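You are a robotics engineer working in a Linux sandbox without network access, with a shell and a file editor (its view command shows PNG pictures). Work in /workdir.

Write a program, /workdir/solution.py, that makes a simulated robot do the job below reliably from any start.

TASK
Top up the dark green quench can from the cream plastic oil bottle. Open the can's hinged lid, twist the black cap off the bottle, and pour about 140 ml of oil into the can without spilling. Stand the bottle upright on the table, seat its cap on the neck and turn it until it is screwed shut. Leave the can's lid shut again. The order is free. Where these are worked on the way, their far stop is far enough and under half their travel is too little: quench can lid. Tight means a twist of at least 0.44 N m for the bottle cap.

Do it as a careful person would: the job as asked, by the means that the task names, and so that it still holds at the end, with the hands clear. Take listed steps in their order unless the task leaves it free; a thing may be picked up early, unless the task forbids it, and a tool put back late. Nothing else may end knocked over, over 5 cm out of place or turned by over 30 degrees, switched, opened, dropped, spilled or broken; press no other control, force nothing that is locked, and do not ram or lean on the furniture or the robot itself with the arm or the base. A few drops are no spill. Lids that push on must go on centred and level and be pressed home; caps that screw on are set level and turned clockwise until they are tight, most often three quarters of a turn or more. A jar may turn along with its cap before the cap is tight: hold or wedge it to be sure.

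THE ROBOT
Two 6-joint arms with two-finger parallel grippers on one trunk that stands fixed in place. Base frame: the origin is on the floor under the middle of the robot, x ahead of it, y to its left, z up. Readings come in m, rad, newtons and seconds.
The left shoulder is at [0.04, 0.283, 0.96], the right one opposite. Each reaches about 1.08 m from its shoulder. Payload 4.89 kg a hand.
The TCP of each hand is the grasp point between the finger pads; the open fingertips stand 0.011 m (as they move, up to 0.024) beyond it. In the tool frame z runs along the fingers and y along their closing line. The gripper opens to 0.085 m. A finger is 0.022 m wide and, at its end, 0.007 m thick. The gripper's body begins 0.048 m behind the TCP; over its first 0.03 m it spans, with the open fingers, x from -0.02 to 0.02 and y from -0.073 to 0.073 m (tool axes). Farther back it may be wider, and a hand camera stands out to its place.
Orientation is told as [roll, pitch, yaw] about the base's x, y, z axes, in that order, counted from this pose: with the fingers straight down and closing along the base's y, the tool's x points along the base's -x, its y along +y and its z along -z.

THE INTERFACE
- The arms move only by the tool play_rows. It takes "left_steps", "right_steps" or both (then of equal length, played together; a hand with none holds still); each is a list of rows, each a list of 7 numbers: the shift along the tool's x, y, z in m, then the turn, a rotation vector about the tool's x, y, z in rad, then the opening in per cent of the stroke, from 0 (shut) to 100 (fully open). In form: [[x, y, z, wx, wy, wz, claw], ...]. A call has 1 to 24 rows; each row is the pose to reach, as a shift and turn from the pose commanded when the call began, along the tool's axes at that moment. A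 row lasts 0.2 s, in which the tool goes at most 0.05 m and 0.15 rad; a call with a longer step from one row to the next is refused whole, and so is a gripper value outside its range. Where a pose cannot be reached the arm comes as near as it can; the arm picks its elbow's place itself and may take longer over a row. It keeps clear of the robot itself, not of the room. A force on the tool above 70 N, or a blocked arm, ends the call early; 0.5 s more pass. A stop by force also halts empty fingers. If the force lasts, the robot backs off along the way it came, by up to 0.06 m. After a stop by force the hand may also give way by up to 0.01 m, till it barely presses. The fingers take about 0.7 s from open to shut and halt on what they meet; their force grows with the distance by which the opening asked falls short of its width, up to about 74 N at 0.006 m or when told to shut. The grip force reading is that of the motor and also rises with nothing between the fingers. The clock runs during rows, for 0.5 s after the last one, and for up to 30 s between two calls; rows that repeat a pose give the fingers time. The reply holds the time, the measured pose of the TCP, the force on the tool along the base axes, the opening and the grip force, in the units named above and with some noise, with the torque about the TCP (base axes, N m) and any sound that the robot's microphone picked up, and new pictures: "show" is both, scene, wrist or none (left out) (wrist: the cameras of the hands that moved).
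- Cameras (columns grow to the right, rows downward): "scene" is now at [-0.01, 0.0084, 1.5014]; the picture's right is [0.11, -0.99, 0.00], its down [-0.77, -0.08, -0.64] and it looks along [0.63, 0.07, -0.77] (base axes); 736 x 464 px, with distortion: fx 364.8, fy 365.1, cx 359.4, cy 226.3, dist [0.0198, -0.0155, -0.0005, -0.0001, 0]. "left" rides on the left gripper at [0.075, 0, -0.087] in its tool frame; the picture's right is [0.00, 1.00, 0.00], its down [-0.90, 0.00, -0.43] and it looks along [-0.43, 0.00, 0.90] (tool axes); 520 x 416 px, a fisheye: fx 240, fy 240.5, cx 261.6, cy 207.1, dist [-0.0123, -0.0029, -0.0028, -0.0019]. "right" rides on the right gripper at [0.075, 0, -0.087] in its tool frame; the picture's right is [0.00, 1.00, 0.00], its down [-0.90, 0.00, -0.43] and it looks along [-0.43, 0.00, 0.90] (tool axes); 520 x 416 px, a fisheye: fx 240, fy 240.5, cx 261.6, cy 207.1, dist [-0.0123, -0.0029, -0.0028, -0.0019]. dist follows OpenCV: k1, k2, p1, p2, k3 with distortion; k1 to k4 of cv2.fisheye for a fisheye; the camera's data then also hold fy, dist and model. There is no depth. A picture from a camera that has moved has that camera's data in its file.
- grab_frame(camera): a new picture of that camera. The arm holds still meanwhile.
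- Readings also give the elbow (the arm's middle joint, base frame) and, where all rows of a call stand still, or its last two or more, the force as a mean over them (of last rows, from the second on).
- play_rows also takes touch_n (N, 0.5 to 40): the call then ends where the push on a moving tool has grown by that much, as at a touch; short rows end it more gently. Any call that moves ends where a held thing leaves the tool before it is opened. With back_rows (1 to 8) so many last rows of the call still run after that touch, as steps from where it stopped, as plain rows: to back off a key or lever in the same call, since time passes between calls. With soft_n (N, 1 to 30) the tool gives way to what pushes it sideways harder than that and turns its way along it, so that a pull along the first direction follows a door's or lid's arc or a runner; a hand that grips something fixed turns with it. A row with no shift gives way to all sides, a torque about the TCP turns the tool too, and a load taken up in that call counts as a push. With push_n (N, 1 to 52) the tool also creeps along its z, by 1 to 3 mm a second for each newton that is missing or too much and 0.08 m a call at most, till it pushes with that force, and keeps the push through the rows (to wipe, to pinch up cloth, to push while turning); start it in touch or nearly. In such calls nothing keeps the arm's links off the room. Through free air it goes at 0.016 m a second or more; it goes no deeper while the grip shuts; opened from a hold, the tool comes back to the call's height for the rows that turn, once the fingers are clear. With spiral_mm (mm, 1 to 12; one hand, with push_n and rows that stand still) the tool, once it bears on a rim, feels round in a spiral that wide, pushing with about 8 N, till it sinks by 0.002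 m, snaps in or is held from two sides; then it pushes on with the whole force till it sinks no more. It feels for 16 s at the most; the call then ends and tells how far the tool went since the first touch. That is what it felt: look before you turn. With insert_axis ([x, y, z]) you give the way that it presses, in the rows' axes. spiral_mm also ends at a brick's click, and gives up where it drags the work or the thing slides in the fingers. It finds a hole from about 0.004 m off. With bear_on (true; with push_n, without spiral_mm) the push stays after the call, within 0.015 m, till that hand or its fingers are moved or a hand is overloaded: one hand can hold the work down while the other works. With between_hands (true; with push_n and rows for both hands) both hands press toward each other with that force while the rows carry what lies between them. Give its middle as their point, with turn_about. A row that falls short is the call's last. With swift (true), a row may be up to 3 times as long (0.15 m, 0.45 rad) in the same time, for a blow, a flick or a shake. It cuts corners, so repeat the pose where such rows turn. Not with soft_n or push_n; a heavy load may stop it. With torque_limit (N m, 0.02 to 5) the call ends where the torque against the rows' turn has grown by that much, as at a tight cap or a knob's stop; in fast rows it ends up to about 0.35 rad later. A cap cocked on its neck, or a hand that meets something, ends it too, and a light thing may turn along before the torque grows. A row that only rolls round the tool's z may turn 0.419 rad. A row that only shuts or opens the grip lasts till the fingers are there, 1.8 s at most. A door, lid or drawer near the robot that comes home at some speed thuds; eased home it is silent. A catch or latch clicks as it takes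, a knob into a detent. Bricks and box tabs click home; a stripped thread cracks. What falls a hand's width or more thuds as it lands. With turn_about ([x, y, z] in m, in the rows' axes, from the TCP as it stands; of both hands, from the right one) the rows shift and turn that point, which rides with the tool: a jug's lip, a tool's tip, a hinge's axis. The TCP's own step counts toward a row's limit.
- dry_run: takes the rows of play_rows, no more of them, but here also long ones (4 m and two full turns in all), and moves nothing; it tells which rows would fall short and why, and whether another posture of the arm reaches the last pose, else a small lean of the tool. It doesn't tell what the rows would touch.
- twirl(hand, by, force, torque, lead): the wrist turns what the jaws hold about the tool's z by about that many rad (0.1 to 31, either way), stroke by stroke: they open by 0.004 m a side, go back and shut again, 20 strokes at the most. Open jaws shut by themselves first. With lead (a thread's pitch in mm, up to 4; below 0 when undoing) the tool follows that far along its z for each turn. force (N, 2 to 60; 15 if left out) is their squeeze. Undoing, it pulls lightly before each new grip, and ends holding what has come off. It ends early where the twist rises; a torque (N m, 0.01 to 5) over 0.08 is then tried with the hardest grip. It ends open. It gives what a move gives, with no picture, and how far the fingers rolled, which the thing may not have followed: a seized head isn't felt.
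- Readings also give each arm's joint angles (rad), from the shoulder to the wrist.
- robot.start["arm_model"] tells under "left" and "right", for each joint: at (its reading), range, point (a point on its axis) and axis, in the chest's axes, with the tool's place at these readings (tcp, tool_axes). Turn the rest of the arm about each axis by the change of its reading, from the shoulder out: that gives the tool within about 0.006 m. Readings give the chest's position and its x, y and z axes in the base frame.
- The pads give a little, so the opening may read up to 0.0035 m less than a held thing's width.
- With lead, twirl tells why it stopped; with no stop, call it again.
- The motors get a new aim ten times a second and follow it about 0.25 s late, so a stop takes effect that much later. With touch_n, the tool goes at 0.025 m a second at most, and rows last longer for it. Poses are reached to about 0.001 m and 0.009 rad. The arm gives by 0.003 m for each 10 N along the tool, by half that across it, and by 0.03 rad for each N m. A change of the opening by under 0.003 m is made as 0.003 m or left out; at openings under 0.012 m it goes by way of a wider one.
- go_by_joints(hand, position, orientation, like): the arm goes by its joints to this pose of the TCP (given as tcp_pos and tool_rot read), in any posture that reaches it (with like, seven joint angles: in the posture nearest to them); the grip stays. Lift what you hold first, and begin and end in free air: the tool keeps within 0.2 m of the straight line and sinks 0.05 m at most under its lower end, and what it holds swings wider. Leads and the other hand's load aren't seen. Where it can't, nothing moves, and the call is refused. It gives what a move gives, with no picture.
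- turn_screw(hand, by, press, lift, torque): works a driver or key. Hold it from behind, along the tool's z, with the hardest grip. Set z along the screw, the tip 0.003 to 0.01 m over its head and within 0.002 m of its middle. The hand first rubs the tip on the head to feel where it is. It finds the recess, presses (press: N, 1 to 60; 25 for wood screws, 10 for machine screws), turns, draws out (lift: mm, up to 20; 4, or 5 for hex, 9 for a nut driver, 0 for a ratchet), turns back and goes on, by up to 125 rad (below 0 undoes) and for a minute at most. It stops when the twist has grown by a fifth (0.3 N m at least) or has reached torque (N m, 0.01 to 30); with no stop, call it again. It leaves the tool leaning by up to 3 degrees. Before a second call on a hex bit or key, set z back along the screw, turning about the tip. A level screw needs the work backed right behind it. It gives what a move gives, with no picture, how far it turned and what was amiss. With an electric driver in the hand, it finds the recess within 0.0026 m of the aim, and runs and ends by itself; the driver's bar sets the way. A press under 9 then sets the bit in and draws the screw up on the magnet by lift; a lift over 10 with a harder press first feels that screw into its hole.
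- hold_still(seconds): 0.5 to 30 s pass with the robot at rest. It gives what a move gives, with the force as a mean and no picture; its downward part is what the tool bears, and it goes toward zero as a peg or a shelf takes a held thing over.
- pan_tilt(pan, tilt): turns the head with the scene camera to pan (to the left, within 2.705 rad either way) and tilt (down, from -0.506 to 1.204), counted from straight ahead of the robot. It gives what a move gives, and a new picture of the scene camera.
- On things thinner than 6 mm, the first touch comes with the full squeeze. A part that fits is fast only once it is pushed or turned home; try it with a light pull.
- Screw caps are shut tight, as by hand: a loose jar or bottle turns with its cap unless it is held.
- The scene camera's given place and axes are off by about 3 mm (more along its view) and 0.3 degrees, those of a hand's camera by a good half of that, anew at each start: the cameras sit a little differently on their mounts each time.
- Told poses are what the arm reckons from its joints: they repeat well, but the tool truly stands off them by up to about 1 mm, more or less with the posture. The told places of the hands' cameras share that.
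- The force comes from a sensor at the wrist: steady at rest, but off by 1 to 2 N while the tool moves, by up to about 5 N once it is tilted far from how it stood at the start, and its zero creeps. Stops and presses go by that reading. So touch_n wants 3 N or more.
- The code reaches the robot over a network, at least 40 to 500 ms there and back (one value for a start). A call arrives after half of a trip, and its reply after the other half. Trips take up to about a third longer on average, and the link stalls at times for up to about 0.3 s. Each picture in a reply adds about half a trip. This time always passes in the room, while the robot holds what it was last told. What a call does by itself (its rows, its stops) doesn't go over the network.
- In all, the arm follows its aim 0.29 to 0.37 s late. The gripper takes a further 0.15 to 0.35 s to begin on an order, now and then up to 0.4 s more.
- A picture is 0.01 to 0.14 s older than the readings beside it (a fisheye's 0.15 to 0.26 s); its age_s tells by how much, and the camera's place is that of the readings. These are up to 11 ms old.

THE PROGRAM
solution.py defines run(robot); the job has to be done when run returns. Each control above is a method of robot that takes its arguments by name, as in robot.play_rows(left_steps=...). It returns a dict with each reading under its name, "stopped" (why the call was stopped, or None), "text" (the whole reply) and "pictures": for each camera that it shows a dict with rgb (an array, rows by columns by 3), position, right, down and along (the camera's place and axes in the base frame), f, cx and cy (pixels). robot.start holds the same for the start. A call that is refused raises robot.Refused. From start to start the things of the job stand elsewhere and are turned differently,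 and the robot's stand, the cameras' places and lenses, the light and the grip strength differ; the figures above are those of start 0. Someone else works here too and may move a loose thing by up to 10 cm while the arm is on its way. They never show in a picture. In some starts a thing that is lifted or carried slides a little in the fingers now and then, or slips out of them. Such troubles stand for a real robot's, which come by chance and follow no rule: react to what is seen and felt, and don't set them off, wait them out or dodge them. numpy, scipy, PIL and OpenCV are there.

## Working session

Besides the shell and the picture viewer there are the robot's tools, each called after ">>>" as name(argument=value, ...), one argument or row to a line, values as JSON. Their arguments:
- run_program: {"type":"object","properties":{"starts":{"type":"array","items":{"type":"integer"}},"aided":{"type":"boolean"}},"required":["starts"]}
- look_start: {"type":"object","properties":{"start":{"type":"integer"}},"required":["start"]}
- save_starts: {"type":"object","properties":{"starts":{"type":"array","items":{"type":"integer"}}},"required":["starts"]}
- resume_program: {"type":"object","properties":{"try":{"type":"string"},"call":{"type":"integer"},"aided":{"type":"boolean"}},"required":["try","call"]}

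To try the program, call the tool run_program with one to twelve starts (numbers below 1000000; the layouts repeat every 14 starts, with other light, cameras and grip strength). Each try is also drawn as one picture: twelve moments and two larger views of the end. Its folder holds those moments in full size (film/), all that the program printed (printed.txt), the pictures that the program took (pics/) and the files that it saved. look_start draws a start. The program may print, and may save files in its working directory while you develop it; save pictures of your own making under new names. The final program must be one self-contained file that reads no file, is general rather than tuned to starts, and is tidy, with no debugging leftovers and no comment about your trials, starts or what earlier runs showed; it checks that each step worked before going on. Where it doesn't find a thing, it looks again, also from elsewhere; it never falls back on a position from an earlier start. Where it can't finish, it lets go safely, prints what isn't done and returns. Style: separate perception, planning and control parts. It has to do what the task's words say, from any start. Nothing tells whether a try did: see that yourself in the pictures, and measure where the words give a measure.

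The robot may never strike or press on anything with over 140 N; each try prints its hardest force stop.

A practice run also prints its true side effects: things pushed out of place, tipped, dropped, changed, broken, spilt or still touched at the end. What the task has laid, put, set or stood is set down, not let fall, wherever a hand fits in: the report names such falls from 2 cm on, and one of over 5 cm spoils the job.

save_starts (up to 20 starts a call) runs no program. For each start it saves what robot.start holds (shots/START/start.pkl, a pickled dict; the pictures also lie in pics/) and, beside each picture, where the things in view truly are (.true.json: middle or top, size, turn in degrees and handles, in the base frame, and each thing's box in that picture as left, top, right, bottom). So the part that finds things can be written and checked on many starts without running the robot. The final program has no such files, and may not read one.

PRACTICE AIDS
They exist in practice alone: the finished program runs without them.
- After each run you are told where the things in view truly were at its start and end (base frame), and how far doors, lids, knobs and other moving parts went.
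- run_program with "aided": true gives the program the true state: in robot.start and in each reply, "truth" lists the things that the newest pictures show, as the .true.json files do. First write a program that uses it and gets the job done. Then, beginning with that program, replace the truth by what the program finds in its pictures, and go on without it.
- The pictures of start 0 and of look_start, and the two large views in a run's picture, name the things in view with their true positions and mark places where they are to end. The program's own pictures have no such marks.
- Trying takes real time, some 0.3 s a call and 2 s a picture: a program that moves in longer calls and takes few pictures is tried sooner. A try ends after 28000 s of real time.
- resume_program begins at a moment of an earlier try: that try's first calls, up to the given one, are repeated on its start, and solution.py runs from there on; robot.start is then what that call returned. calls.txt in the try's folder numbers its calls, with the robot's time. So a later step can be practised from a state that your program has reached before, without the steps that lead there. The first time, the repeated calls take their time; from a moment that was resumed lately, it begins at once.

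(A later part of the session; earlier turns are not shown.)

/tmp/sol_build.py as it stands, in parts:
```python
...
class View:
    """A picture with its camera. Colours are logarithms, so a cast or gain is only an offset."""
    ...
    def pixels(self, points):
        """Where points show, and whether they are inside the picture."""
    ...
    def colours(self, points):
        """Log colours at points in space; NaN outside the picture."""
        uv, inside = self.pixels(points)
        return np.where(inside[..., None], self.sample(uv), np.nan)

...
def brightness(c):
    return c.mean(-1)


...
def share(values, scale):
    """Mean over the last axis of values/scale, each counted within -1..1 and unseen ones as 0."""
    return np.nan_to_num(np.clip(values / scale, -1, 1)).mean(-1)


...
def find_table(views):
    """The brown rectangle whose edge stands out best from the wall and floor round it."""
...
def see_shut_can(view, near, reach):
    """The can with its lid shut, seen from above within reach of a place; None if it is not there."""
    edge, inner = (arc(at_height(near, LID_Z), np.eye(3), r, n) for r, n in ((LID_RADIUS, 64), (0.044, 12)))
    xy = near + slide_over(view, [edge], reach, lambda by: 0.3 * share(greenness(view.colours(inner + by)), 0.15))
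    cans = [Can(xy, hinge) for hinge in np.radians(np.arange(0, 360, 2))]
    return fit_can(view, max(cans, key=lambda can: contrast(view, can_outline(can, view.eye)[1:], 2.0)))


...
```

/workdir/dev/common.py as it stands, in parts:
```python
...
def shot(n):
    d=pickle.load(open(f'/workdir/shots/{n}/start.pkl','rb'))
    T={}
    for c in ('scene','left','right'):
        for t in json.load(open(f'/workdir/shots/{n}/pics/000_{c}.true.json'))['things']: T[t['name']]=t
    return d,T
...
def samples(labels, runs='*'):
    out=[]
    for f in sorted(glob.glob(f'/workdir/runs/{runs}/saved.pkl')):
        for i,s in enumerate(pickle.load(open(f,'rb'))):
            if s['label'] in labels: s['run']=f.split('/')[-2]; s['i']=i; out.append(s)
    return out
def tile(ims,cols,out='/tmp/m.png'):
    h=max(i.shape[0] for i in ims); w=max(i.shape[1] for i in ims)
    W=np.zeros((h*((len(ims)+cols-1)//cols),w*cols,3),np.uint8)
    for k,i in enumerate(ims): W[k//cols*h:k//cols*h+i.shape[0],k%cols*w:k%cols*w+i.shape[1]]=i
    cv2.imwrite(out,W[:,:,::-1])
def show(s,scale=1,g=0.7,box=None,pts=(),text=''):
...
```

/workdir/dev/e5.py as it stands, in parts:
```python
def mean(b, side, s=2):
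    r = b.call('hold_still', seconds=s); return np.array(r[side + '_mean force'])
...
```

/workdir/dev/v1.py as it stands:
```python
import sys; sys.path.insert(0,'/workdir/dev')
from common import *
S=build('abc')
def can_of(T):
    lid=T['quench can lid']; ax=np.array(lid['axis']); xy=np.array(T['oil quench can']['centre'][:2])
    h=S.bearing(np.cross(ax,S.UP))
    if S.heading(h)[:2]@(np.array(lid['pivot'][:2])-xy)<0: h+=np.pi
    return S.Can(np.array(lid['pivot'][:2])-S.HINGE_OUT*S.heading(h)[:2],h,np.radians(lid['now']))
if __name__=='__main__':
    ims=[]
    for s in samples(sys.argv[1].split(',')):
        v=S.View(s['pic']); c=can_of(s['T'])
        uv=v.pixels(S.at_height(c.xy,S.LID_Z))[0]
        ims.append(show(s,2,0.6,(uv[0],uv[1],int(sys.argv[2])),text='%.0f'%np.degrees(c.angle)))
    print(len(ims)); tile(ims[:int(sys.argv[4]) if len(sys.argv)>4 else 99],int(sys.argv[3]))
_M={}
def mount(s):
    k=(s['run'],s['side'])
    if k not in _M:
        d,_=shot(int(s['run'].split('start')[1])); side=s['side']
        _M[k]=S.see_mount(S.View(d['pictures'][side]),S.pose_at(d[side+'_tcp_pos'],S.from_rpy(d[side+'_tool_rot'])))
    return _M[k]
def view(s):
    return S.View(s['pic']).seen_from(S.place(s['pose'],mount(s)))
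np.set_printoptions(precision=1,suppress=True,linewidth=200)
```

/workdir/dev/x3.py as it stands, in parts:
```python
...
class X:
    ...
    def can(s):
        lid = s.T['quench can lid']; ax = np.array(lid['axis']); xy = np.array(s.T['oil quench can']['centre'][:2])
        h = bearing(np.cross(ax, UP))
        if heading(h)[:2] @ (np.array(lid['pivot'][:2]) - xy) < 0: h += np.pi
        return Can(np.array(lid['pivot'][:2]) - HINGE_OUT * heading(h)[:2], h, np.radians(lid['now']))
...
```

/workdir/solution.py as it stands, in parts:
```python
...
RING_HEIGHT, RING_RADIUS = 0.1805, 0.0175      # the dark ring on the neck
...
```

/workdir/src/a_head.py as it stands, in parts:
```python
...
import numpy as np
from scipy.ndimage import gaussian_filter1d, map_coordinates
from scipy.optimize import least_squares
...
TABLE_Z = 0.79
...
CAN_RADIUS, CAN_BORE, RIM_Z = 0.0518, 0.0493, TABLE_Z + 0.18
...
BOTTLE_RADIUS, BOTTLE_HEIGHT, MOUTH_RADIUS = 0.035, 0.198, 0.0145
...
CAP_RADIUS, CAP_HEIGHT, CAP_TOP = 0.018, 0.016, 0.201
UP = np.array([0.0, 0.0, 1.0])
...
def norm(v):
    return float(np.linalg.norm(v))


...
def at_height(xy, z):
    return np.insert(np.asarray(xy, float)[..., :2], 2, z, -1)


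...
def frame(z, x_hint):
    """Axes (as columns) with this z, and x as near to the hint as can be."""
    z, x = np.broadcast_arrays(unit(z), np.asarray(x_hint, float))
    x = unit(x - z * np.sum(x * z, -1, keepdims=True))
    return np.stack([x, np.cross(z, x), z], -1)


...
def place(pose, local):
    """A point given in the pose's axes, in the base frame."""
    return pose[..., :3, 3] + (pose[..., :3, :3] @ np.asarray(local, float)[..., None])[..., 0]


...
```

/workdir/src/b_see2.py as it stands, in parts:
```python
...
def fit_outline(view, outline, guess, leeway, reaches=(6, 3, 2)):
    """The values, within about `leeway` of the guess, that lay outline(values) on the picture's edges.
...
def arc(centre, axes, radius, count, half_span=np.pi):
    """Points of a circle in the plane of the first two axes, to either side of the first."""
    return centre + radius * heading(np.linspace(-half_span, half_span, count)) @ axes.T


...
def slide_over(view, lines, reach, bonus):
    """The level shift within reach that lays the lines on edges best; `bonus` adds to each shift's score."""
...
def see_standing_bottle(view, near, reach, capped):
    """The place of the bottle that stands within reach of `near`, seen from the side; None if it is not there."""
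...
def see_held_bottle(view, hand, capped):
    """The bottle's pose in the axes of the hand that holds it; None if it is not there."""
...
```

View /tmp/m.png

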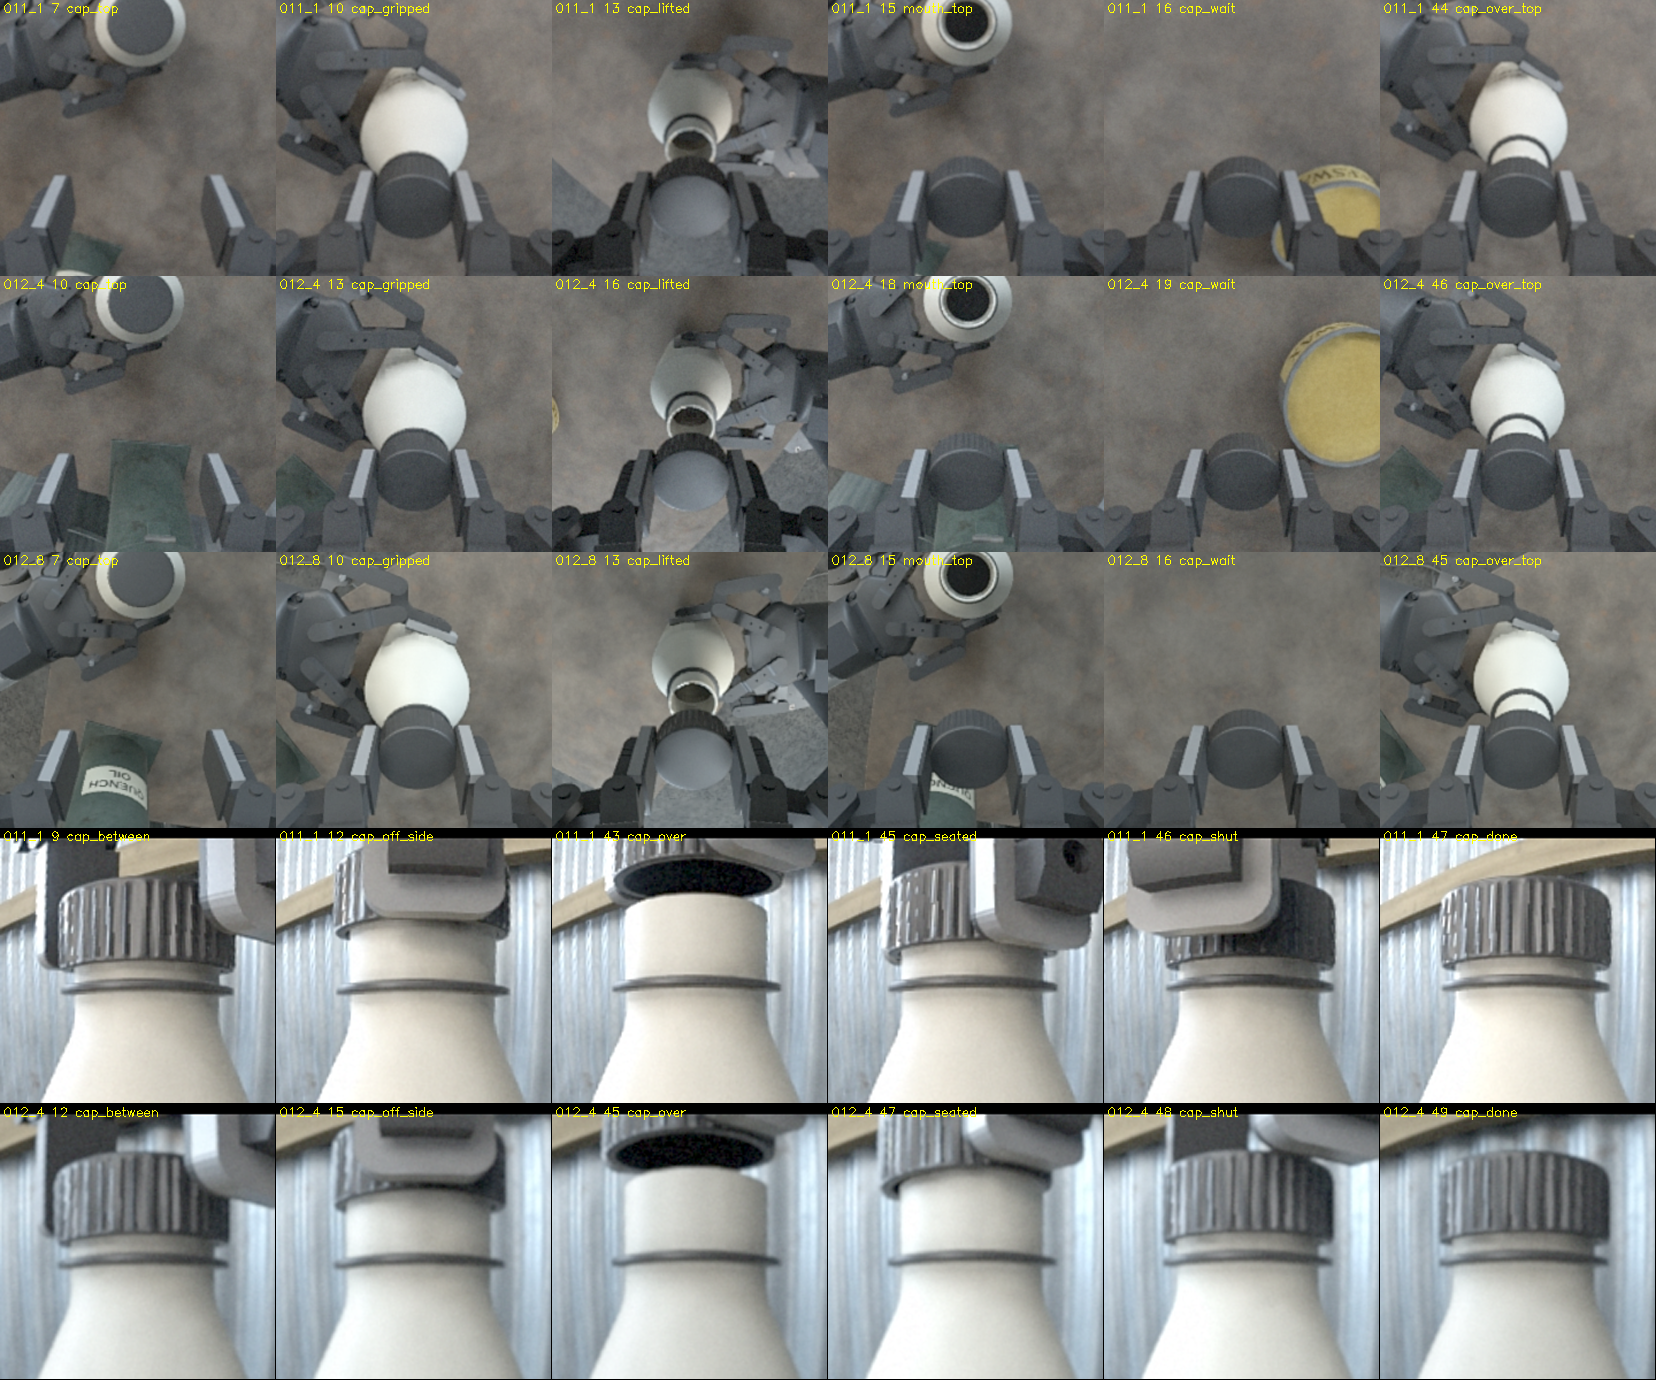

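```bash
cd /workdir && sed -i '/^LOG=\[\]/d' src/b_see2.py && cat >> src/b_see2.py <<'EOF'


def see_bottle_top(view, near, capped):
    """The place of the cap, or of the open mouth, seen from straight above; None if it is not there."""
    height, radius = (CAP_TOP, CAP_RADIUS) if capped else (BOTTLE_HEIGHT, MOUTH_BORE)

    def circle(xy, r=radius):
        return arc(at_height(xy, TABLE_Z + height), np.eye(3), r, 48)

    def darker_inside(by):
        return share(brightness(view.colours(circle(near, radius + 0.0012) + by)
                                - view.colours(circle(near, radius - 0.003) + by)), 0.8)

    guess = near + slide_over(view, [circle(near)], 0.03, darker_inside)
    xy, support = fit_outline(view, lambda xy: [circle(xy)], guess, [0.003] * 2, (4, 2, 2))
    LOG.append(support)
    return xy if support > 0.6 and darker_inside(at_height(xy - near, 0.0)) > 0.5 else None


def see_oil_depth(view, can):
    """How far below the rim the oil meets the can's far wall; None if that line is unclear."""
    axes = frame(UP, at_height(can.xy, view.eye[2]) - view.eye)
    behind = axes * [-1, -1, 1]

    def rim(centre):
        return [arc(centre, axes, CAN_RADIUS, 60, 1.3), arc(centre, behind, CAN_RADIUS, 30, 0.9),
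                arc(centre, behind, CAN_BORE, 30, 0.9)]

    def green(points):
        crossing = points + (view.eye - points) * (centre[2] - points[..., 2:]) / (view.eye[2] - points[..., 2:])
        shows = np.linalg.norm(crossing - centre, axis=-1) < CAN_BORE
        return np.where(shows, view.colours(points) @ [-0.5, 1.0, -0.5], np.nan)

    centre, support = fit_outline(view, rim, at_height(can.xy, RIM_Z), [0.002] * 3)
    line, depths = arc(centre, axes, CAN_BORE, 60, 1.0), np.arange(0.004, 0.09, 0.0005)
    wall = green(line - np.arange(0.0005, 0.0935, 0.0005)[:, None, None] * UP)
    bands = sliding_window_view(wall, 7, 0).mean(-1)
    score = share(bands[:len(depths)] - bands[8:8 + len(depths)], 0.12)
    line = line[np.isfinite(bands[8 + np.argmax(score)])]
    LOG.append(support); LOG2.append([score.max(), depths[np.argmax(score)], *(centre - at_height(can.xy, RIM_Z))])
    if support < 0.4 or score.max() < 0.2:
        return None
    (depth,), support = fit_outline(view, lambda d: [line - d * UP], [depths[np.argmax(score)]], [0.002], (3, 2))
    LOG.append(support)
    return depth if support > 0.4 else None
LOG=[]; LOG2=[]
EOF
sed -i 's/^from scipy.ndimage/from numpy.lib.stride_tricks import sliding_window_view\nfrom scipy.ndimage/; s/^BOTTLE_RADIUS, BOTTLE_HEIGHT, MOUTH_RADIUS = .*/BOTTLE_RADIUS, BOTTLE_HEIGHT, MOUTH_RADIUS, MOUTH_BORE = 0.0352, 0.198, 0.0149, 0.0128/; s/^CAP_RADIUS, CAP_HEIGHT, CAP_TOP = .*/CAP_RADIUS, CAP_HEIGHT, CAP_TOP = 0.0178, 0.0155, 0.201/' src/a_head.py
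cat > dev/t_bot.py <<'EOF'
import sys; sys.path.insert(0,'/workdir/dev')
from common import *
from v1 import S, can_of, view
rng=np.random.default_rng(0)
for s in samples(['bottle_standoff','bottle_left']):
    b=np.array(s['T']['quenching oil bottle']['centre'][:2]); t=time.time()
    f=S.see_standing_bottle(view(s),b+rng.uniform(-.1,.1,2),0.13,True)
    print(s['run'],s['label'],None if f is None else (f-b)*1000,'sup %.2f t %.2f'%(S.LOG[-1],time.time()-t))
for s in samples(['cap_top','mouth_top']):
    b=np.array(s['T']['quenching oil bottle']['centre'][:2]); t=time.time()
    f=S.see_bottle_top(view(s),b+rng.uniform(-.01,.01,2),s['label']=='cap_top')
    print(s['run'],s['label'],None if f is None else (f-b)*1000,'sup %.2f t %.2f'%(S.LOG[-1],time.time()-t))
for s in samples(['bottle_held','open_held','lookout','open_lifted'])+[p for p in samples(['pour']) if p['tilt'] in (51,78)]:
    b=np.array(s['T']['quenching oil bottle']['centre']); t=time.time()
    f=S.see_held_bottle(view(s),s['pose'],s['label']=='bottle_held')
    print(s['run'],s['label'].ljust(12),S.LOG2[-1]*[1000,1000,1000,57,57],None if f is None else (S.place(s['pose']@f,[0,0,.099])-b)*1000,'sup %.2f t %.2f'%(S.LOG[-1],time.time()-t))
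EOF
python dev/t_bot.py
```

```text
011_start1 bottle_standoff [-1.   0.2] sup 0.94 t 0.33
011_start1 bottle_left [-0.9  0. ] sup 0.99 t 0.28
012_start0 bottle_standoff [-0.1  0.3] sup 0.91 t 0.38
012_start0 bottle_left [0.2 0.4] sup 0.86 t 0.21
012_start2 bottle_standoff [-1.7  0.9] sup 0.81 t 0.37
012_start2 bottle_left [-1.   0.3] sup 1.00 t 0.22
012_start3 bottle_standoff [-0.6 -0.5] sup 0.94 t 0.38
012_start3 bottle_left [-0.6  0.1] sup 0.96 t 0.24
012_start4 bottle_standoff [-0.1  1.1] sup 0.86 t 0.42
012_start4 bottle_left [0.1 1.3] sup 0.80 t 0.26
012_start5 bottle_standoff [0.1 0.6] sup 0.96 t 0.47
012_start5 bottle_left [0.  0.7] sup 0.93 t 0.23
012_start6 bottle_standoff [-0.6  0.2] sup 0.85 t 0.42
012_start6 bottle_left [-0.6  0.1] sup 0.80 t 0.21
012_start7 bottle_standoff [0.3 0. ] sup 0.96 t 0.39
012_start7 bottle_left [0.2 0.2] sup 0.95 t 0.23
012_start8 bottle_standoff [ 0.5 -0.3] sup 0.89 t 0.40
012_start8 bottle_left [0.2 0.2] sup 0.87 t 0.26
011_start1 cap_top [ 0.1 -0.2] sup 0.67 t 0.21
011_start1 cap_top [ 1.2 -0.3] sup 0.62 t 0.03
011_start1 mouth_top None sup 0.60 t 0.03
011_start1 mouth_top [-0.9  2.2] sup 0.64 t 0.03
012_start0 cap_top None sup 0.52 t 0.21
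012_start0 cap_top None sup 0.56 t 0.03
012_start0 mouth_top [0.2 1.4] sup 0.68 t 0.03
012_start0 mouth_top [ 1.8 -0.3] sup 0.80 t 0.03
012_start2 cap_top [-0.2  0.2] sup 0.81 t 0.20
012_start2 cap_top [ 0.3 -0.4] sup 0.88 t 0.03
012_start2 mouth_top [-1.5 -0.3] sup 0.92 t 0.03
012_start2 mouth_top [-1.1  0. ] sup 0.62 t 0.03
012_start3 cap_top None sup 0.52 t 0.22
012_start3 cap_top None sup 0.52 t 0.04
012_start3 mouth_top None sup 0.53 t 0.03
012_start3 mouth_top [-0.8  0.6] sup 0.66 t 0.03
012_start4 cap_top [ 0.7 -0.6] sup 0.60 t 0.21
012_start4 cap_top [ 1.1 -0.6] sup 0.62 t 0.04
012_start4 mouth_top None sup 0.51 t 0.04
012_start4 mouth_top [-1.7  1. ] sup 0.74 t 0.04
012_start5 cap_top None sup 0.60 t 0.21
012_start5 cap_top None sup 0.58 t 0.03
012_start5 mouth_top None sup 0.51 t 0.03
012_start5 mouth_top [1.  1.8] sup 0.67 t 0.04
012_start6 cap_top None sup 0.58 t 0.21
012_start6 cap_top [-0.  -0.5] sup 0.65 t 0.03
012_start6 mouth_top [-0.7  2.2] sup 0.83 t 0.03
012_start6 mouth_top [-1.4  1.5] sup 0.67 t 0.03
012_start7 cap_top [-0.2  1.1] sup 0.75 t 0.21
012_start7 cap_top [-0.7  1.3] sup 0.71 t 0.03
012_start7 mouth_top [-0.5  2.1] sup 0.83 t 0.03
012_start7 mouth_top [-0.9  2.1] sup 0.90 t 0.03
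012_start8 cap_top [ 0.3 -0.1] sup 0.69 t 0.21
012_start8 cap_top [ 0.5 -0.7] sup 0.71 t 0.03
012_start8 mouth_top [-1.1  0.8] sup 0.85 t 0.03
012_start8 mouth_top [-1.1  1.1] sup 0.88 t 0.03
011_start1 bottle_held  [ 1.1 -0.4 -0.5 -0.1  0.5] [-1.3 -0.2 -0.6] sup 0.87 t 0.20
011_start1 open_held    [ 1.  -0.3 -0.4  0.3  0.2] [-0.8 -0.3 -0.6] sup 0.87 t 0.21
011_start1 open_lifted  [0.9 0.2 0.5 1.1 0. ] [ 0.1  0.3 -0.5] sup 0.92 t 0.20
011_start1 lookout      [ 1.  -0.3 -0.2  0.4  0.3] [-0.7  0.1 -1. ] sup 0.88 t 0.22
011_start1 lookout      [ 0.9 -0.1  0.4  0.8  0.1] [ 0.6  0.4 -0.4] sup 0.86 t 0.20
011_start1 open_lifted  [ 0.8  0.1  0.6  1.3 -0. ] [ 0.6  0.4 -0.3] sup 0.88 t 0.18
011_start1 open_held    [ 0.1 -0.2  2.   0.2 -0.1] [-0.3  0.8 -0.4] sup 0.91 t 0.21
012_start0 bottle_held  [ 1.6 -0.   2.1  0.4 -0.1] [-0.3  0.7 -0.1] sup 0.97 t 0.19
012_start0 open_held    [ 1.5  0.1  2.4  0.5 -0.2] [ 0.5 -0.   0.1] sup 0.97 t 0.19
012_start0 open_lifted  [ 1.5  0.   2.3  0.4 -0.3] [ 0.4  0.5 -0.3] sup 0.90 t 0.19
012_start0 lookout      [ 1.5  0.3  2.5  0.6 -0.3] [ 0.8 -0.2  0.4] sup 0.92 t 0.19
012_start0 lookout      [ 1.6 -0.   2.2  0.6 -0.1] [-0.1 -0.4 -0.3] sup 0.88 t 0.18
012_start0 open_lifted  [ 1.7 -0.1  1.3  1.1 -0. ] [0.9 0.5 0. ] sup 0.91 t 0.18
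012_start0 open_held    [0.1 0.  2.5 0.1 0.6] [ 0.6  0.3 -0. ] sup 0.87 t 0.18
012_start2 bottle_held  [-1.7  0.   0.6  0.5  0.5] [-0.1  0.8  0.2] sup 0.96 t 0.19
012_start2 bottle_held  [ 0.3 -0.2  0.5  0.9 -0.3] [-0.4  0.5 -0. ] sup 0.96 t 0.19
012_start2 open_held    [ 0.2 -0.2  0.8  1.1 -0.3] [-0.5  1.   0.1] sup 0.92 t 0.20
012_start2 open_lifted  [22.8 -0.1  0.2  0.1 -0. ] [-1.   0.5  0.6] sup 0.96 t 0.21
012_start2 lookout      [22.7 -0.  -0.   0.2 -0. ] [-0.5  0.3  0.7] sup 0.95 t 0.20
012_start2 lookout      [22.7  0.   0.   0.2  0. ] [0.1 0.2 1. ] sup 0.97 t 0.20
012_start2 open_lifted  [22.8  0.   0.4  0.1  0. ] [-0.6  0.8  0.3] sup 0.96 t 0.20
012_start2 open_held    [ 0.2 -0.1  1.   0.9  0.1] [0.4 1.  0.2] sup 0.94 t 0.17
012_start3 bottle_held  [0.6 0.4 0.6 0.4 0.3] [ 0.6 -0.3 -0.6] sup 0.96 t 0.20
012_start3 open_held    [0.5 0.7 0.7 0.2 0.1] [ 0.9 -0.5 -0.5] sup 0.95 t 0.20
012_start3 open_lifted  [0.5 0.5 0.9 0.5 0.2] [ 0.8  0.3 -0.4] sup 0.92 t 0.20
012_start3 lookout      [0.4 0.3 1.1 0.5 0.3] [ 0.2  0.2 -0.2] sup 0.86 t 0.21
012_start3 lookout      [0.4 0.5 1.  0.6 0.1] [ 0.1  0.3 -0.7] sup 0.88 t 0.18
012_start3 open_lifted  [0.5 0.4 1.  0.6 0.1] [ 0.2 -0.2 -0.9] sup 0.91 t 0.18
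012_start3 open_held    [0.7 0.6 2.4 0.5 0.2] [ 0.9 -0.7 -0.4] sup 0.99 t 0.21
012_start4 bottle_held  [ 0.1 -0.5  1.9 -0.6 -0.3] [0.1 0.3 0.1] sup 0.94 t 0.20
012_start4 bottle_held  [ 0.4 -0.5  1.2 -0.4  0. ] [0.8 0.4 0.2] sup 0.87 t 0.22
012_start4 open_held    [ 0.3 -0.3  1.3  0.2 -0.3] [1.1 0.3 0.3] sup 0.87 t 0.19
012_start4 open_lifted  [ 0.2 -0.1  1.4  0.6 -0.4] [ 1.   0.8 -0. ] sup 0.86 t 0.20
012_start4 lookout      [ 0.2 -0.1  1.5  0.4 -0.3] [1.3 0.5 0.5] sup 0.84 t 0.24
012_start4 lookout      [ 0.2 -0.1  1.6  0.5 -0.3] [0.6 0.4 0. ] sup 0.85 t 0.22
012_start4 open_lifted  [ 0.2 -0.2  1.4  0.5 -0.3] [1.  0.4 0.6] sup 0.84 t 0.21
012_start4 open_held    [-0.2 -0.   2.   0.1 -0.2] [0.8 0.  0.1] sup 0.92 t 0.20
012_start5 bottle_held  [ 1.5 -0.   0.7  0.4 -0.5] [0.1 1.  0.1] sup 0.85 t 0.20
012_start5 open_held    [ 1.6  0.1  0.6  0.4 -0.5] [ 0.2  0.1 -0. ] sup 0.88 t 0.21
012_start5 open_lifted  [ 1.4  0.1  1.   0.7 -0.4] [ 0.2  0.5 -0.1] sup 0.77 t 0.23
012_start5 lookout      [ 1.5 -0.1  0.7  0.5 -0.4] [-0.1 -0.2  0.5] sup 0.90 t 0.21
012_start5 lookout      [ 1.4 -0.2  1.   0.8 -0.2] [-0.3  1.   0.4] sup 0.91 t 0.21
012_start5 open_lifted  [ 1.5 -0.2  1.2  0.5 -0.2] [ 0.3  0.8 -0.2] sup 0.82 t 0.21
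012_start5 open_held    [ 0.3 -0.2  1.9  0.9  0.9] [-0.   1.2  0.4] sup 0.87 t 0.23
012_start6 bottle_held  [ 0.5 -0.2  0.9 -0.3  0.5] [-0.3  0.6 -0.4] sup 0.88 t 0.22
012_start6 open_held    [ 0.5 -0.   0.5 -0.1  0.3] [ 0.   0.4 -0.4] sup 0.81 t 0.23
012_start6 open_lifted  [0.5 0.  0.3 0.3 0.3] [-0.4  0.6 -0.9] sup 0.86 t 0.23
012_start6 lookout      [0.4 0.  1.7 0.6 0.4] [ 1.   1.2 -0.1] sup 0.84 t 0.23
012_start6 lookout      [ 0.6  0.3  0.2 -0.1  0.2] [-0.5 -0.4 -0.8] sup 0.89 t 0.24
012_start6 open_lifted  [0.6 0.1 0.1 0.  0.2] [-0.8  0.2 -0.9] sup 0.84 t 0.23
012_start6 open_held    [-0.9 -0.2  3.4  1.4 -0.2] [0.5 1.5 0.2] sup 0.87 t 0.23
012_start7 bottle_held  [ 1.7  0.4 -0.5 -0.3 -0.3] [ 0.1 -0.4 -0.1] sup 0.92 t 0.22
012_start7 open_held    [ 1.5  0.2 -0.1  0.1 -0.3] [ 1.  -0.   0.1] sup 0.96 t 0.21
012_start7 open_lifted  [ 1.6  0.3 -0.2 -0.1 -0.2] [ 0.7 -0.4  0.3] sup 0.85 t 0.21
012_start7 lookout      [ 1.3  0.6  0.3  0.5 -0.5] [ 0.7 -0.7  0.6] sup 0.90 t 0.21
012_start7 lookout      [ 1.4  0.4  0.2  0.4 -0.4] [ 1.2 -0.4  0. ] sup 0.91 t 0.17
012_start7 open_lifted  [ 1.6  0.4 -0.   0.  -0.2] [0.4 0.6 0.4] sup 0.90 t 0.20
012_start7 open_held    [-0.2  0.3  0.8  0.3  0.2] [0.4 0.3 0.2] sup 0.96 t 0.19
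012_start8 bottle_held  [-0.5  0.3  2.1  1.2 -0.5] [ 1.  -0.8 -0.3] sup 0.92 t 0.21
012_start8 open_held    [-0.8  0.5  2.4  1.2 -0.5] [ 1.2 -0.4 -0. ] sup 0.87 t 0.20
012_start8 open_lifted  [-0.5  0.2  2.2  1.3 -0.3] [ 1.4 -0.3 -0.3] sup 0.96 t 0.22
012_start8 lookout      [-0.2  0.3  0.2  2.3 -0.3] [0.8 0.  0.6] sup 0.97 t 0.20
012_start8 lookout      [-0.2  0.2  0.3  2.4 -0.2] [ 0.8 -0.4 -0.4] sup 0.94 t 0.20
012_start8 open_lifted  [-0.2  0.2  0.4  2.7 -0.2] [ 0.7 -0.  -0.1] sup 0.94 t 0.20
012_start8 open_held    [-0.4  0.2  1.8  0.9 -0.1] [1.2 0.3 0.1] sup 0.91 t 0.20
011_start1 pour         [ 1.1 -0.  -0.5  0.   0.2] [-1.   0.  -0.7] sup 0.94 t 0.21
011_start1 pour         [ 1.2  0.1 -0.4 -0.   0.1] [-0.2  0.  -0.3] sup 0.90 t 0.22
012_start0 pour         [ 1.4  0.1  2.3  0.5 -0.2] [ 0.4  0.3 -0.1] sup 0.92 t 0.20
012_start0 pour         [ 1.6 -0.   2.2  0.6 -0.2] [ 0.8  0.7 -0.1] sup 0.86 t 0.22
012_start2 pour         [23.  -0.   0.5 -0.1  0.1] [-0.2  0.7  0.8] sup 0.95 t 0.21
012_start2 pour         [23.2  0.3  0.7 -0.4  0.1] [0.5 0.8 0.7] sup 0.87 t 0.20
012_start3 pour         [0.4 0.7 0.5 0.1 0.2] [-0.4 -0.1 -0.6] sup 0.83 t 0.22
012_start3 pour         [0.4 0.8 0.4 0.  0.1] [ 0.3 -0.3 -0.6] sup 0.94 t 0.22
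012_start4 pour         [ 0.3 -0.1  1.5  0.2 -0.1] [ 0.7 -0.2  0.2] sup 0.85 t 0.20
012_start4 pour         [ 0.1  0.4  2.4  0.5 -0.3] [ 1.6 -0.5  0.6] sup 0.83 t 0.21
012_start5 pour         [ 1.7 -0.2  0.4  0.1 -0.4] [-0.5  1.  -0.3] sup 0.94 t 0.20
012_start5 pour         [ 1.6 -0.1  0.6  0.1 -0.3] [-0.1  0.2 -0.2] sup 0.90 t 0.20
012_start6 pour         [ 0.6  0.1  0.3 -0.6  0.3] [ 0.1  1.2 -0.6] sup 0.85 t 0.21
012_start6 pour         [ 0.6  0.3  0.3 -0.8  0.2] [0.  0.9 0.2] sup 0.90 t 0.23
012_start7 pour         [ 1.6  0.5  0.2  0.3 -0.3] [ 1.  -0.4 -0. ] sup 0.91 t 0.21
012_start7 pour         [ 1.5  0.4  0.2  0.5 -0.3] [ 1.7  0.3 -0.4] sup 0.87 t 0.21
012_start8 pour         [-0.2  0.1  0.2  2.4 -0.3] [ 1.3  0.1 -0.5] sup 0.92 t 0.20
012_start8 pour         [-0.2  0.1  0.2  2.1 -0.3] [ 1.6 -0.   0. ] sup 0.88 t 0.20
```

```bash
cd /workdir && cat > dev/t_oil.py <<'EOF'
import sys; sys.path.insert(0,'/workdir/dev')
from common import *
from v1 import S, can_of, view
for run in sorted({s['run'] for s in samples(['pour'],sys.argv[1] if len(sys.argv)>1 else '*')}):
    c0=samples(['lid_top'],run)[0]; c=S.see_shut_can(view(c0),can_of(c0['T']).xy,0.02); out=[]; L=[]
    for s in samples(['pour','lookout'],run):
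        t=time.time(); d=S.see_oil_depth(view(s),c); out.append('%s:%s'%(round(s.get('tilt',-1)),'--' if d is None else '%.1f'%(d*1000))); L.append([*S.LOG[-2:],S.LOG2[-1][0]])
    print(run,' '.join(out),np.min(L[2:-1],0)*100,'t %.2f'%(time.time()-t))
EOF
python dev/t_oil.py
```

```text
011_start1 -1:32.9 0:34.0 45:33.3 48:32.9 51:33.2 54:33.0 57:33.0 60:33.2 63:33.2 66:33.1 69:33.1 72:33.1 75:33.0 78:33.1 81:28.9 82:25.5 83:22.5 85:19.2 86:15.0 71:15.3 45:15.2 -1:15.8 [88.9 74.4 36.2] t 0.03
012_start0 -1:33.8 0:34.7 51:33.4 54:33.4 57:32.3 60:33.4 63:32.2 66:33.3 69:32.2 72:33.2 75:32.2 78:32.0 81:29.4 84:27.2 85:22.1 86:19.0 87:15.9 88:12.6 73:13.2 45:14.6 -1:14.5 [71.7 56.8 38.3] t 0.03
012_start2 -1:32.6 0:33.4 51:33.3 54:33.5 57:33.5 60:33.4 63:33.5 66:33.1 69:33.4 72:33.4 75:33.3 78:33.3 81:33.3 84:30.9 87:26.5 88:22.0 89:18.4 90:15.7 91:12.4 76:13.0 45:12.8 -1:13.6 [77.6 63.9 31.7] t 0.03
012_start3 -1:33.5 0:33.7 51:33.2 54:33.1 57:33.2 60:33.2 63:33.2 66:33.1 69:33.1 72:33.1 75:33.1 78:33.1 81:33.1 84:30.7 86:28.2 87:24.7 88:22.0 89:19.3 91:15.6 76:16.0 45:16.0 -1:16.6 [80.6 85.4 42.6] t 0.03
012_start4 -1:32.6 0:33.3 51:32.5 54:33.5 57:33.4 60:33.4 63:33.6 66:33.6 69:33.7 72:32.7 75:34.0 78:33.6 81:31.7 84:29.8 85:25.4 85:21.9 87:20.3 88:16.5 73:16.8 45:16.6 -1:15.5 [69.6 63.4 32.9] t 0.03
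012_start5 -1:34.3 0:34.0 51:32.9 54:33.2 57:33.2 60:33.2 63:33.2 66:33.1 69:32.9 72:33.0 75:33.1 78:33.0 81:33.0 84:29.0 85:25.9 86:22.7 87:20.0 88:17.8 89:15.0 91:11.4 76:12.4 45:12.7 -1:13.5 [88.7 69.7 29.6] t 0.03
012_start6 -1:34.1 0:33.9 51:33.2 54:33.3 57:33.1 60:33.0 63:33.1 66:33.0 69:33.1 72:33.1 75:32.9 78:32.9 81:32.8 84:29.7 87:23.7 88:19.4 89:16.2 91:12.9 76:13.8 45:14.2 -1:15.0 [79.1 54.3 37.9] t 0.03
012_start7 -1:33.1 0:33.5 51:33.5 54:33.6 57:33.6 60:33.7 63:33.7 66:33.7 69:33.8 72:33.7 75:33.7 78:33.7 81:31.5 84:27.3 85:22.5 85:20.6 87:17.7 88:13.8 73:14.2 45:13.8 -1:13.4 [65.6 74.4 40.1] t 0.02
012_start8 -1:33.8 0:33.8 51:33.0 54:33.0 57:33.0 60:32.9 63:32.9 66:33.0 69:33.0 72:32.9 75:32.9 78:32.8 81:32.8 84:30.8 87:27.8 88:23.8 88:21.4 90:19.2 91:15.6 92:13.0 77:14.1 45:14.4 -1:14.6 [85.5 83.3 24.4] t 0.03
```

```bash
cd /workdir && cat > dev/cal_top.py <<'EOF'
import sys; sys.path.insert(0,'/workdir/dev')
from common import *
from v1 import S, can_of, view
ims=[]
for lab,h,r in (('cap_top',.201,.0175),('mouth_top',.198,.0128),('mouth_top',.1815,.0178),('mouth_top',.132,.0352)):
    R=[]
    for s in samples([lab]):
        v=view(s); b=np.array(s['T']['quenching oil bottle']['centre'][:2])
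        F,sup=S.fit_outline(v,lambda p:[S.arc(S.at_height(p[:2],S.TABLE_Z+h),np.eye(3),p[2],48)],[*b,r],[.002]*3,(3,2,2)); R.append([*(F[:2]-b)*1000,F[2]*1000,sup*100])
    print(lab,h,np.median(R,0),np.std(R,0),np.min(R,0),np.max(R,0))
for s in samples(['mouth_top'])[::4]:
    v=view(s); b=np.array(s['T']['quenching oil bottle']['centre'][:2]); uv=v.pixels(S.at_height(b,.988))[0]
    ims.append(show(s,3,0.7,(uv[0],uv[1],55)))
for run,t in (('012_start0',54),('012_start0',57),('012_start4',72),('012_start4',75),('012_start0',88)):
    s=[p for p in samples(['pour'],run) if abs(p['tilt']-t)<.5][0]; v=view(s)
    c0=samples(['lid_top'],run)[0]; c=S.see_shut_can(view(c0),can_of(c0['T']).xy,0.02); d=S.see_oil_depth(v,c); ce=S.at_height(c.xy,S.RIM_Z)+S.LOG2[-1][2:]; print(np.array(S.LOG2[-1])*1000)
    ax=S.frame(S.UP,S.at_height(c.xy,v.eye[2])-v.eye); bh=ax*[-1,-1,1]
    L=[S.arc(ce,ax,S.CAN_RADIUS,30,1.3),S.arc(ce,bh,S.CAN_RADIUS,15,.9),S.arc(ce,bh,S.CAN_BORE,15,.9),S.arc(ce-d*S.UP,ax,S.CAN_BORE,30,1)]
    uv=v.pixels(S.at_height(c.xy,S.RIM_Z))[0]
    ims.append(show(s,2,0.5,(uv[0],uv[1],82),[(v.pixels(l)[0],(255,0,0)) for l in L]))
tile(ims,5)
EOF
python dev/cal_top.py
```

```text
cap_top 0.201 [ -0.   -0.4  17.3 100. ] [0.4 0.6 0.1 0. ] [ -0.8  -0.9  17.2 100. ] [  0.8   1.   17.5 100. ]
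mouth_top 0.198 [-0.5  0.3 12.4 82.8] [0.7 0.6 0.7 8.5] [-1.1 -1.  11.3 70.5] [  1.2   1.   13.3 100. ]
mouth_top 0.1815 [-0.6  0.5 17.3 93.8] [0.5 0.4 0.3 7.3] [-1.5 -0.6 16.6 65.1] [  0.5   1.   18.  100. ]
mouth_top 0.132 [ -0.4   0.1  34.7 100. ] [0.4 0.5 0.2 0.7] [-1.2 -0.6 34.6 97.9] [  0.3   1.5  35.1 100. ]
[588.4  33.5  -0.2   0.1   0.5]
[593.1  32.5   1.5   0.8  -1.6]
[401.4  32.5  -2.3   0.3   1.2]
[422.6  33.5   1.4   1.7  -0.4]
[465.3  13.    1.3   1.3  -1.8]
```

View /tmp/m.png

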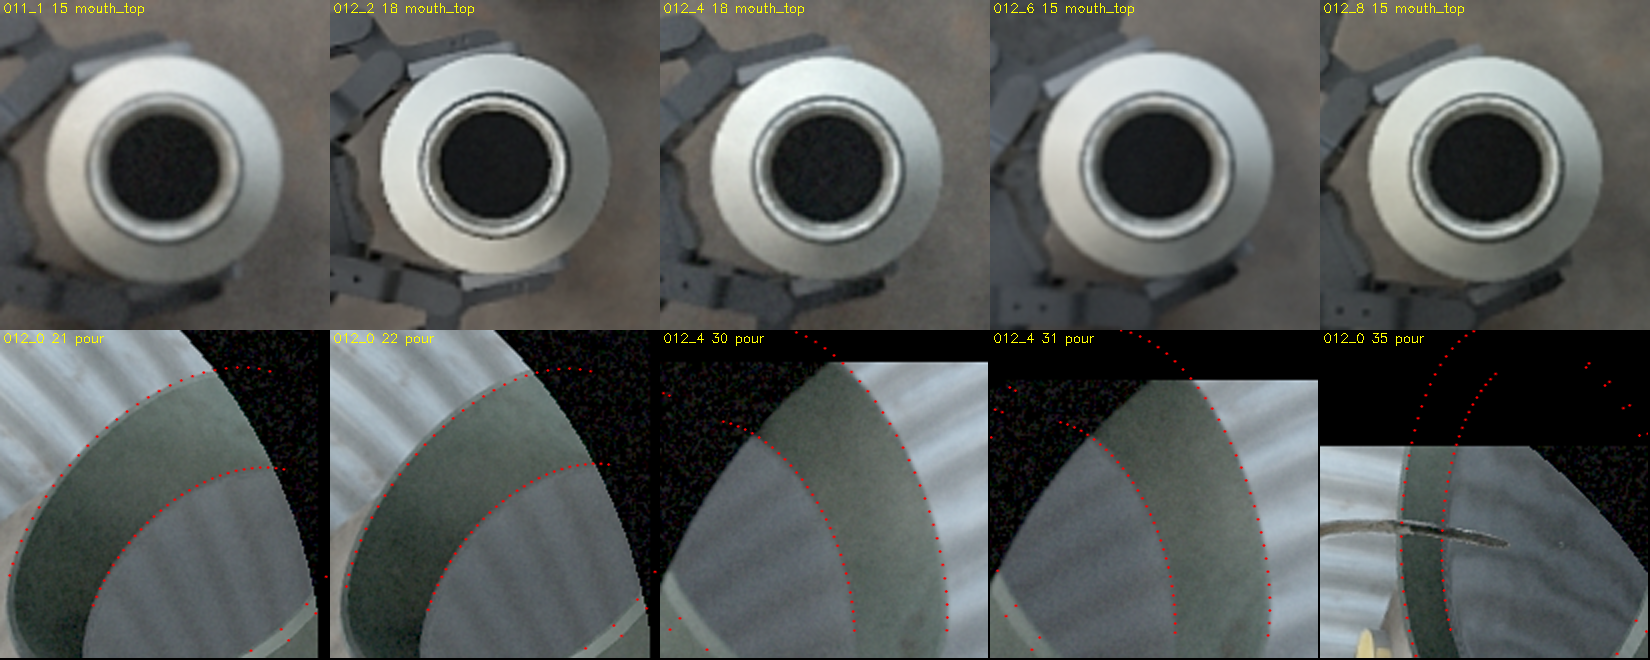

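```bash
cd /workdir && python - <<'EOF'
s=open('/workdir/src/b_see2.py').read()
s=s.replace("(CAP_TOP, CAP_RADIUS) if capped else (BOTTLE_HEIGHT, MOUTH_BORE)","(CAP_TOP, CAP_RADIUS - 0.0005) if capped else (RING_HEIGHT, MOUTH_BORE)")
old=s[s.index("def see_oil_depth"):s.index("LOG=[]")]
s=s.replace(old,'''def see_oil_depth(view, can):
    """How far below the rim the oil meets the can's far wall; None if that line is unclear."""
    centre, step, band = at_height(can.xy, RIM_Z), 0.00025, 10
    axes = frame(UP, centre - view.eye)

    def green_step(radius, depths, sign):
        """Where the green wall begins or ends, how clearly, and at which bearings that shows."""
        points = arc(centre, axes, radius, 90, 0.9) - depths[:, None, None] * UP
        crossing = points + (view.eye - points) * (RIM_Z - points[..., 2:]) / (view.eye[2] - points[..., 2:])
        hidden = (np.linalg.norm(crossing - centre, axis=-1) > CAN_BORE - 0.002) & (depths[:, None] > 0.008)
        green = np.where(hidden | ~bearings, np.nan, view.colours(points) @ [-0.5, 1.0, -0.5])
        bands = sliding_window_view(green, band, 0).mean(-1)
        rise = sign * (bands[band:] - bands[:-band])
        score = share(rise, 0.25)
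        best = np.argmax(score)
        peak = np.maximum(score - 0.7 * score[best], 0) * (np.abs(np.arange(len(score)) - best) < band) + 1e-12
        return (np.average(depths[band:band + len(score)], weights=peak), score[best], np.isfinite(rise[best]))

    bearings = np.ones(90, bool)
    oil, clearness, bearings = green_step(CAN_BORE, np.arange(0.001, 0.09, step), -1)
    rim, rim_clearness, _ = green_step(CAN_RADIUS, np.arange(-0.008, 0.008, step), 1)
    LOG.append(clearness); LOG.append(rim_clearness); LOG2.append([rim])
    return oil - rim if min(clearness, 2 * rim_clearness) > 0.05 else None
''')
open('/workdir/src/b_see2.py','w').write(s)
EOF
python dev/t_oil.py; python dev/t_bot.py | grep top | awk '{printf "%s ",$0; if (NR%2==0) print ""}'
```

```text
011_start1 -1:32.7 0:33.7 45:32.8 48:32.5 51:32.9 54:32.7 57:32.7 60:32.7 63:32.9 66:32.7 69:32.7 72:32.9 75:32.4 78:32.4 81:29.3 82:25.6 83:23.1 85:18.9 86:15.0 71:14.9 45:15.0 -1:15.1 [14.7 20.   0. ] t 0.01
012_start0 -1:33.0 0:33.9 51:33.0 54:32.9 57:33.0 60:32.8 63:32.7 66:32.8 69:32.6 72:32.8 75:32.7 78:32.7 81:30.4 84:27.1 85:22.7 86:19.5 87:16.8 88:13.5 73:13.9 45:14.2 -1:13.9 [14.6 18.3  0. ] t 0.01
012_start2 -1:32.5 0:32.8 51:33.0 54:33.0 57:33.2 60:33.1 63:33.3 66:33.3 69:33.4 72:33.4 75:33.2 78:33.1 81:33.3 84:30.9 87:27.0 88:22.3 89:19.2 90:16.3 91:13.0 76:13.2 45:12.6 -1:12.3 [11.8 14.6  0. ] t 0.01
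012_start3 -1:32.8 0:33.4 51:32.7 54:32.6 57:32.8 60:32.9 63:32.8 66:33.0 69:32.9 72:32.8 75:32.9 78:32.7 81:32.5 84:30.3 86:28.0 87:24.6 88:21.9 89:19.4 91:15.4 76:15.5 45:15.5 -1:15.9 [17.4 14.4  0.1] t 0.01
012_start4 -1:30.9 0:32.1 51:32.5 54:32.5 57:32.5 60:32.8 63:32.8 66:33.0 69:32.8 72:32.8 75:33.0 78:32.9 81:31.9 84:29.2 85:25.3 85:22.5 87:20.2 88:16.7 73:16.3 45:16.0 -1:14.1 [12.1 13.7 -0. ] t 0.01
012_start5 -1:33.2 0:33.5 51:32.7 54:32.6 57:32.9 60:32.6 63:32.7 66:32.6 69:32.4 72:32.5 75:32.4 78:32.4 81:32.4 84:29.0 85:26.0 86:22.6 87:19.8 88:17.1 89:14.5 91:11.1 76:11.8 45:12.2 -1:12.1 [11.7 14.3 -0. ] t 0.01
012_start6 -1:32.9 0:33.3 51:32.7 54:32.5 57:32.7 60:32.6 63:32.7 66:32.5 69:32.4 72:32.3 75:32.5 78:32.3 81:32.3 84:29.4 87:23.7 88:19.5 89:16.2 91:13.1 76:13.4 45:13.5 -1:14.0 [14.7 18.7  0.1] t 0.01
012_start7 -1:31.8 0:32.7 51:33.2 54:33.1 57:33.3 60:33.2 63:33.3 66:33.4 69:33.5 72:33.4 75:33.6 78:33.4 81:31.9 84:27.3 85:22.9 85:21.0 87:18.3 88:14.5 73:13.7 45:13.2 -1:12.3 [15.4 13.5 -0.1] t 0.01
012_start8 -1:32.8 0:33.6 51:32.7 54:32.7 57:32.7 60:32.6 63:32.7 66:32.6 69:32.6 72:32.6 75:32.6 78:32.5 81:32.5 84:30.8 87:27.8 88:23.4 88:21.3 90:19.0 91:15.4 92:12.7 77:13.5 45:13.9 -1:14.0 [ 9.8 14.7 -0. ] t 0.01
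011_start1 cap_top [-0.2 -0.5] sup 1.00 t 0.19 011_start1 cap_top [ 0.8 -0.7] sup 1.00 t 0.03 
011_start1 mouth_top [-0.8 -0.1] sup 1.00 t 0.03 011_start1 mouth_top [-0.7  0.9] sup 1.00 t 0.03 
012_start0 cap_top [-0.1 -0.2] sup 1.00 t 0.21 012_start0 cap_top [-0.2  0.4] sup 1.00 t 0.03 
012_start0 mouth_top [-0.1 -0.2] sup 1.00 t 0.03 012_start0 mouth_top [0.3 0.2] sup 1.00 t 0.03 
012_start2 cap_top [-0.3 -0. ] sup 1.00 t 0.21 012_start2 cap_top [ 0.2 -0.2] sup 1.00 t 0.03 
012_start2 mouth_top [-0.7  0.4] sup 1.00 t 0.03 012_start2 mouth_top [0.1 0.1] sup 1.00 t 0.03 
012_start3 cap_top [ 0.4 -0.2] sup 1.00 t 0.21 012_start3 cap_top [ 0.5 -0.5] sup 1.00 t 0.03 
012_start3 mouth_top [ 0.1 -0.3] sup 1.00 t 0.03 012_start3 mouth_top [-0.4 -0.2] sup 1.00 t 0.03 
012_start4 cap_top [ 0.3 -0.9] sup 1.00 t 0.20 012_start4 cap_top [ 0.7 -0.8] sup 1.00 t 0.03 
012_start4 mouth_top [-0.  -0.2] sup 1.00 t 0.03 012_start4 mouth_top [ 0. -0.] sup 0.98 t 0.03 
012_start5 cap_top [-0.  -0.4] sup 1.00 t 0.20 012_start5 cap_top [ 0.1 -0.6] sup 1.00 t 0.03 
012_start5 mouth_top [-0.1  0. ] sup 1.00 t 0.03 012_start5 mouth_top [-0.4  0.2] sup 0.94 t 0.03 
012_start6 cap_top [-0.2 -0.4] sup 1.00 t 0.20 012_start6 cap_top [-0.4 -0.8] sup 1.00 t 0.03 
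012_start6 mouth_top [-0.4  0.2] sup 1.00 t 0.03 012_start6 mouth_top [-1.2  0.2] sup 1.00 t 0.03 
012_start7 cap_top [-0.4  0.9] sup 1.00 t 0.17 012_start7 cap_top [-0.8  1. ] sup 1.00 t 0.02 
012_start7 mouth_top [-0.1  1.2] sup 1.00 t 0.02 012_start7 mouth_top [-0.3  1.3] sup 1.00 t 0.02 
012_start8 cap_top [-0.  -0.2] sup 1.00 t 0.16 012_start8 cap_top [ 0.2 -0.9] sup 1.00 t 0.02 
012_start8 mouth_top [-0.6 -0.2] sup 1.00 t 0.02 012_start8 mouth_top [-0.2  0.3] sup 1.00 t 0.02 
```

```bash
cd /workdir && python - <<'EOF'
import sys; sys.path.insert(0,'/workdir/dev')
from common import *
from v1 import S
ims=[]
for n in (0,2,4,9):
    d,T=shot(n); v=S.View(d['pictures']['scene']); tb=S.find_table([v])[0]
    s=dict(pic=d['pictures']['scene'],run='000_start%d'%n,i=0,label='')
    P=lambda a,b,z:S.at_height(tb.centre+np.column_stack([a,b])@tb.axes,z)
    t=np.linspace(-.27,.27,20)
    pts=[(v.pixels(P(t,0*t-.37,.79))[0],(255,0,0)),(v.pixels(P(t,0*t-.37,.944))[0],(0,255,255))]
    ims.append(show(s,1.1,0.7,None,pts))
tile(ims,2)
EOF
```

```text
(no output)
```

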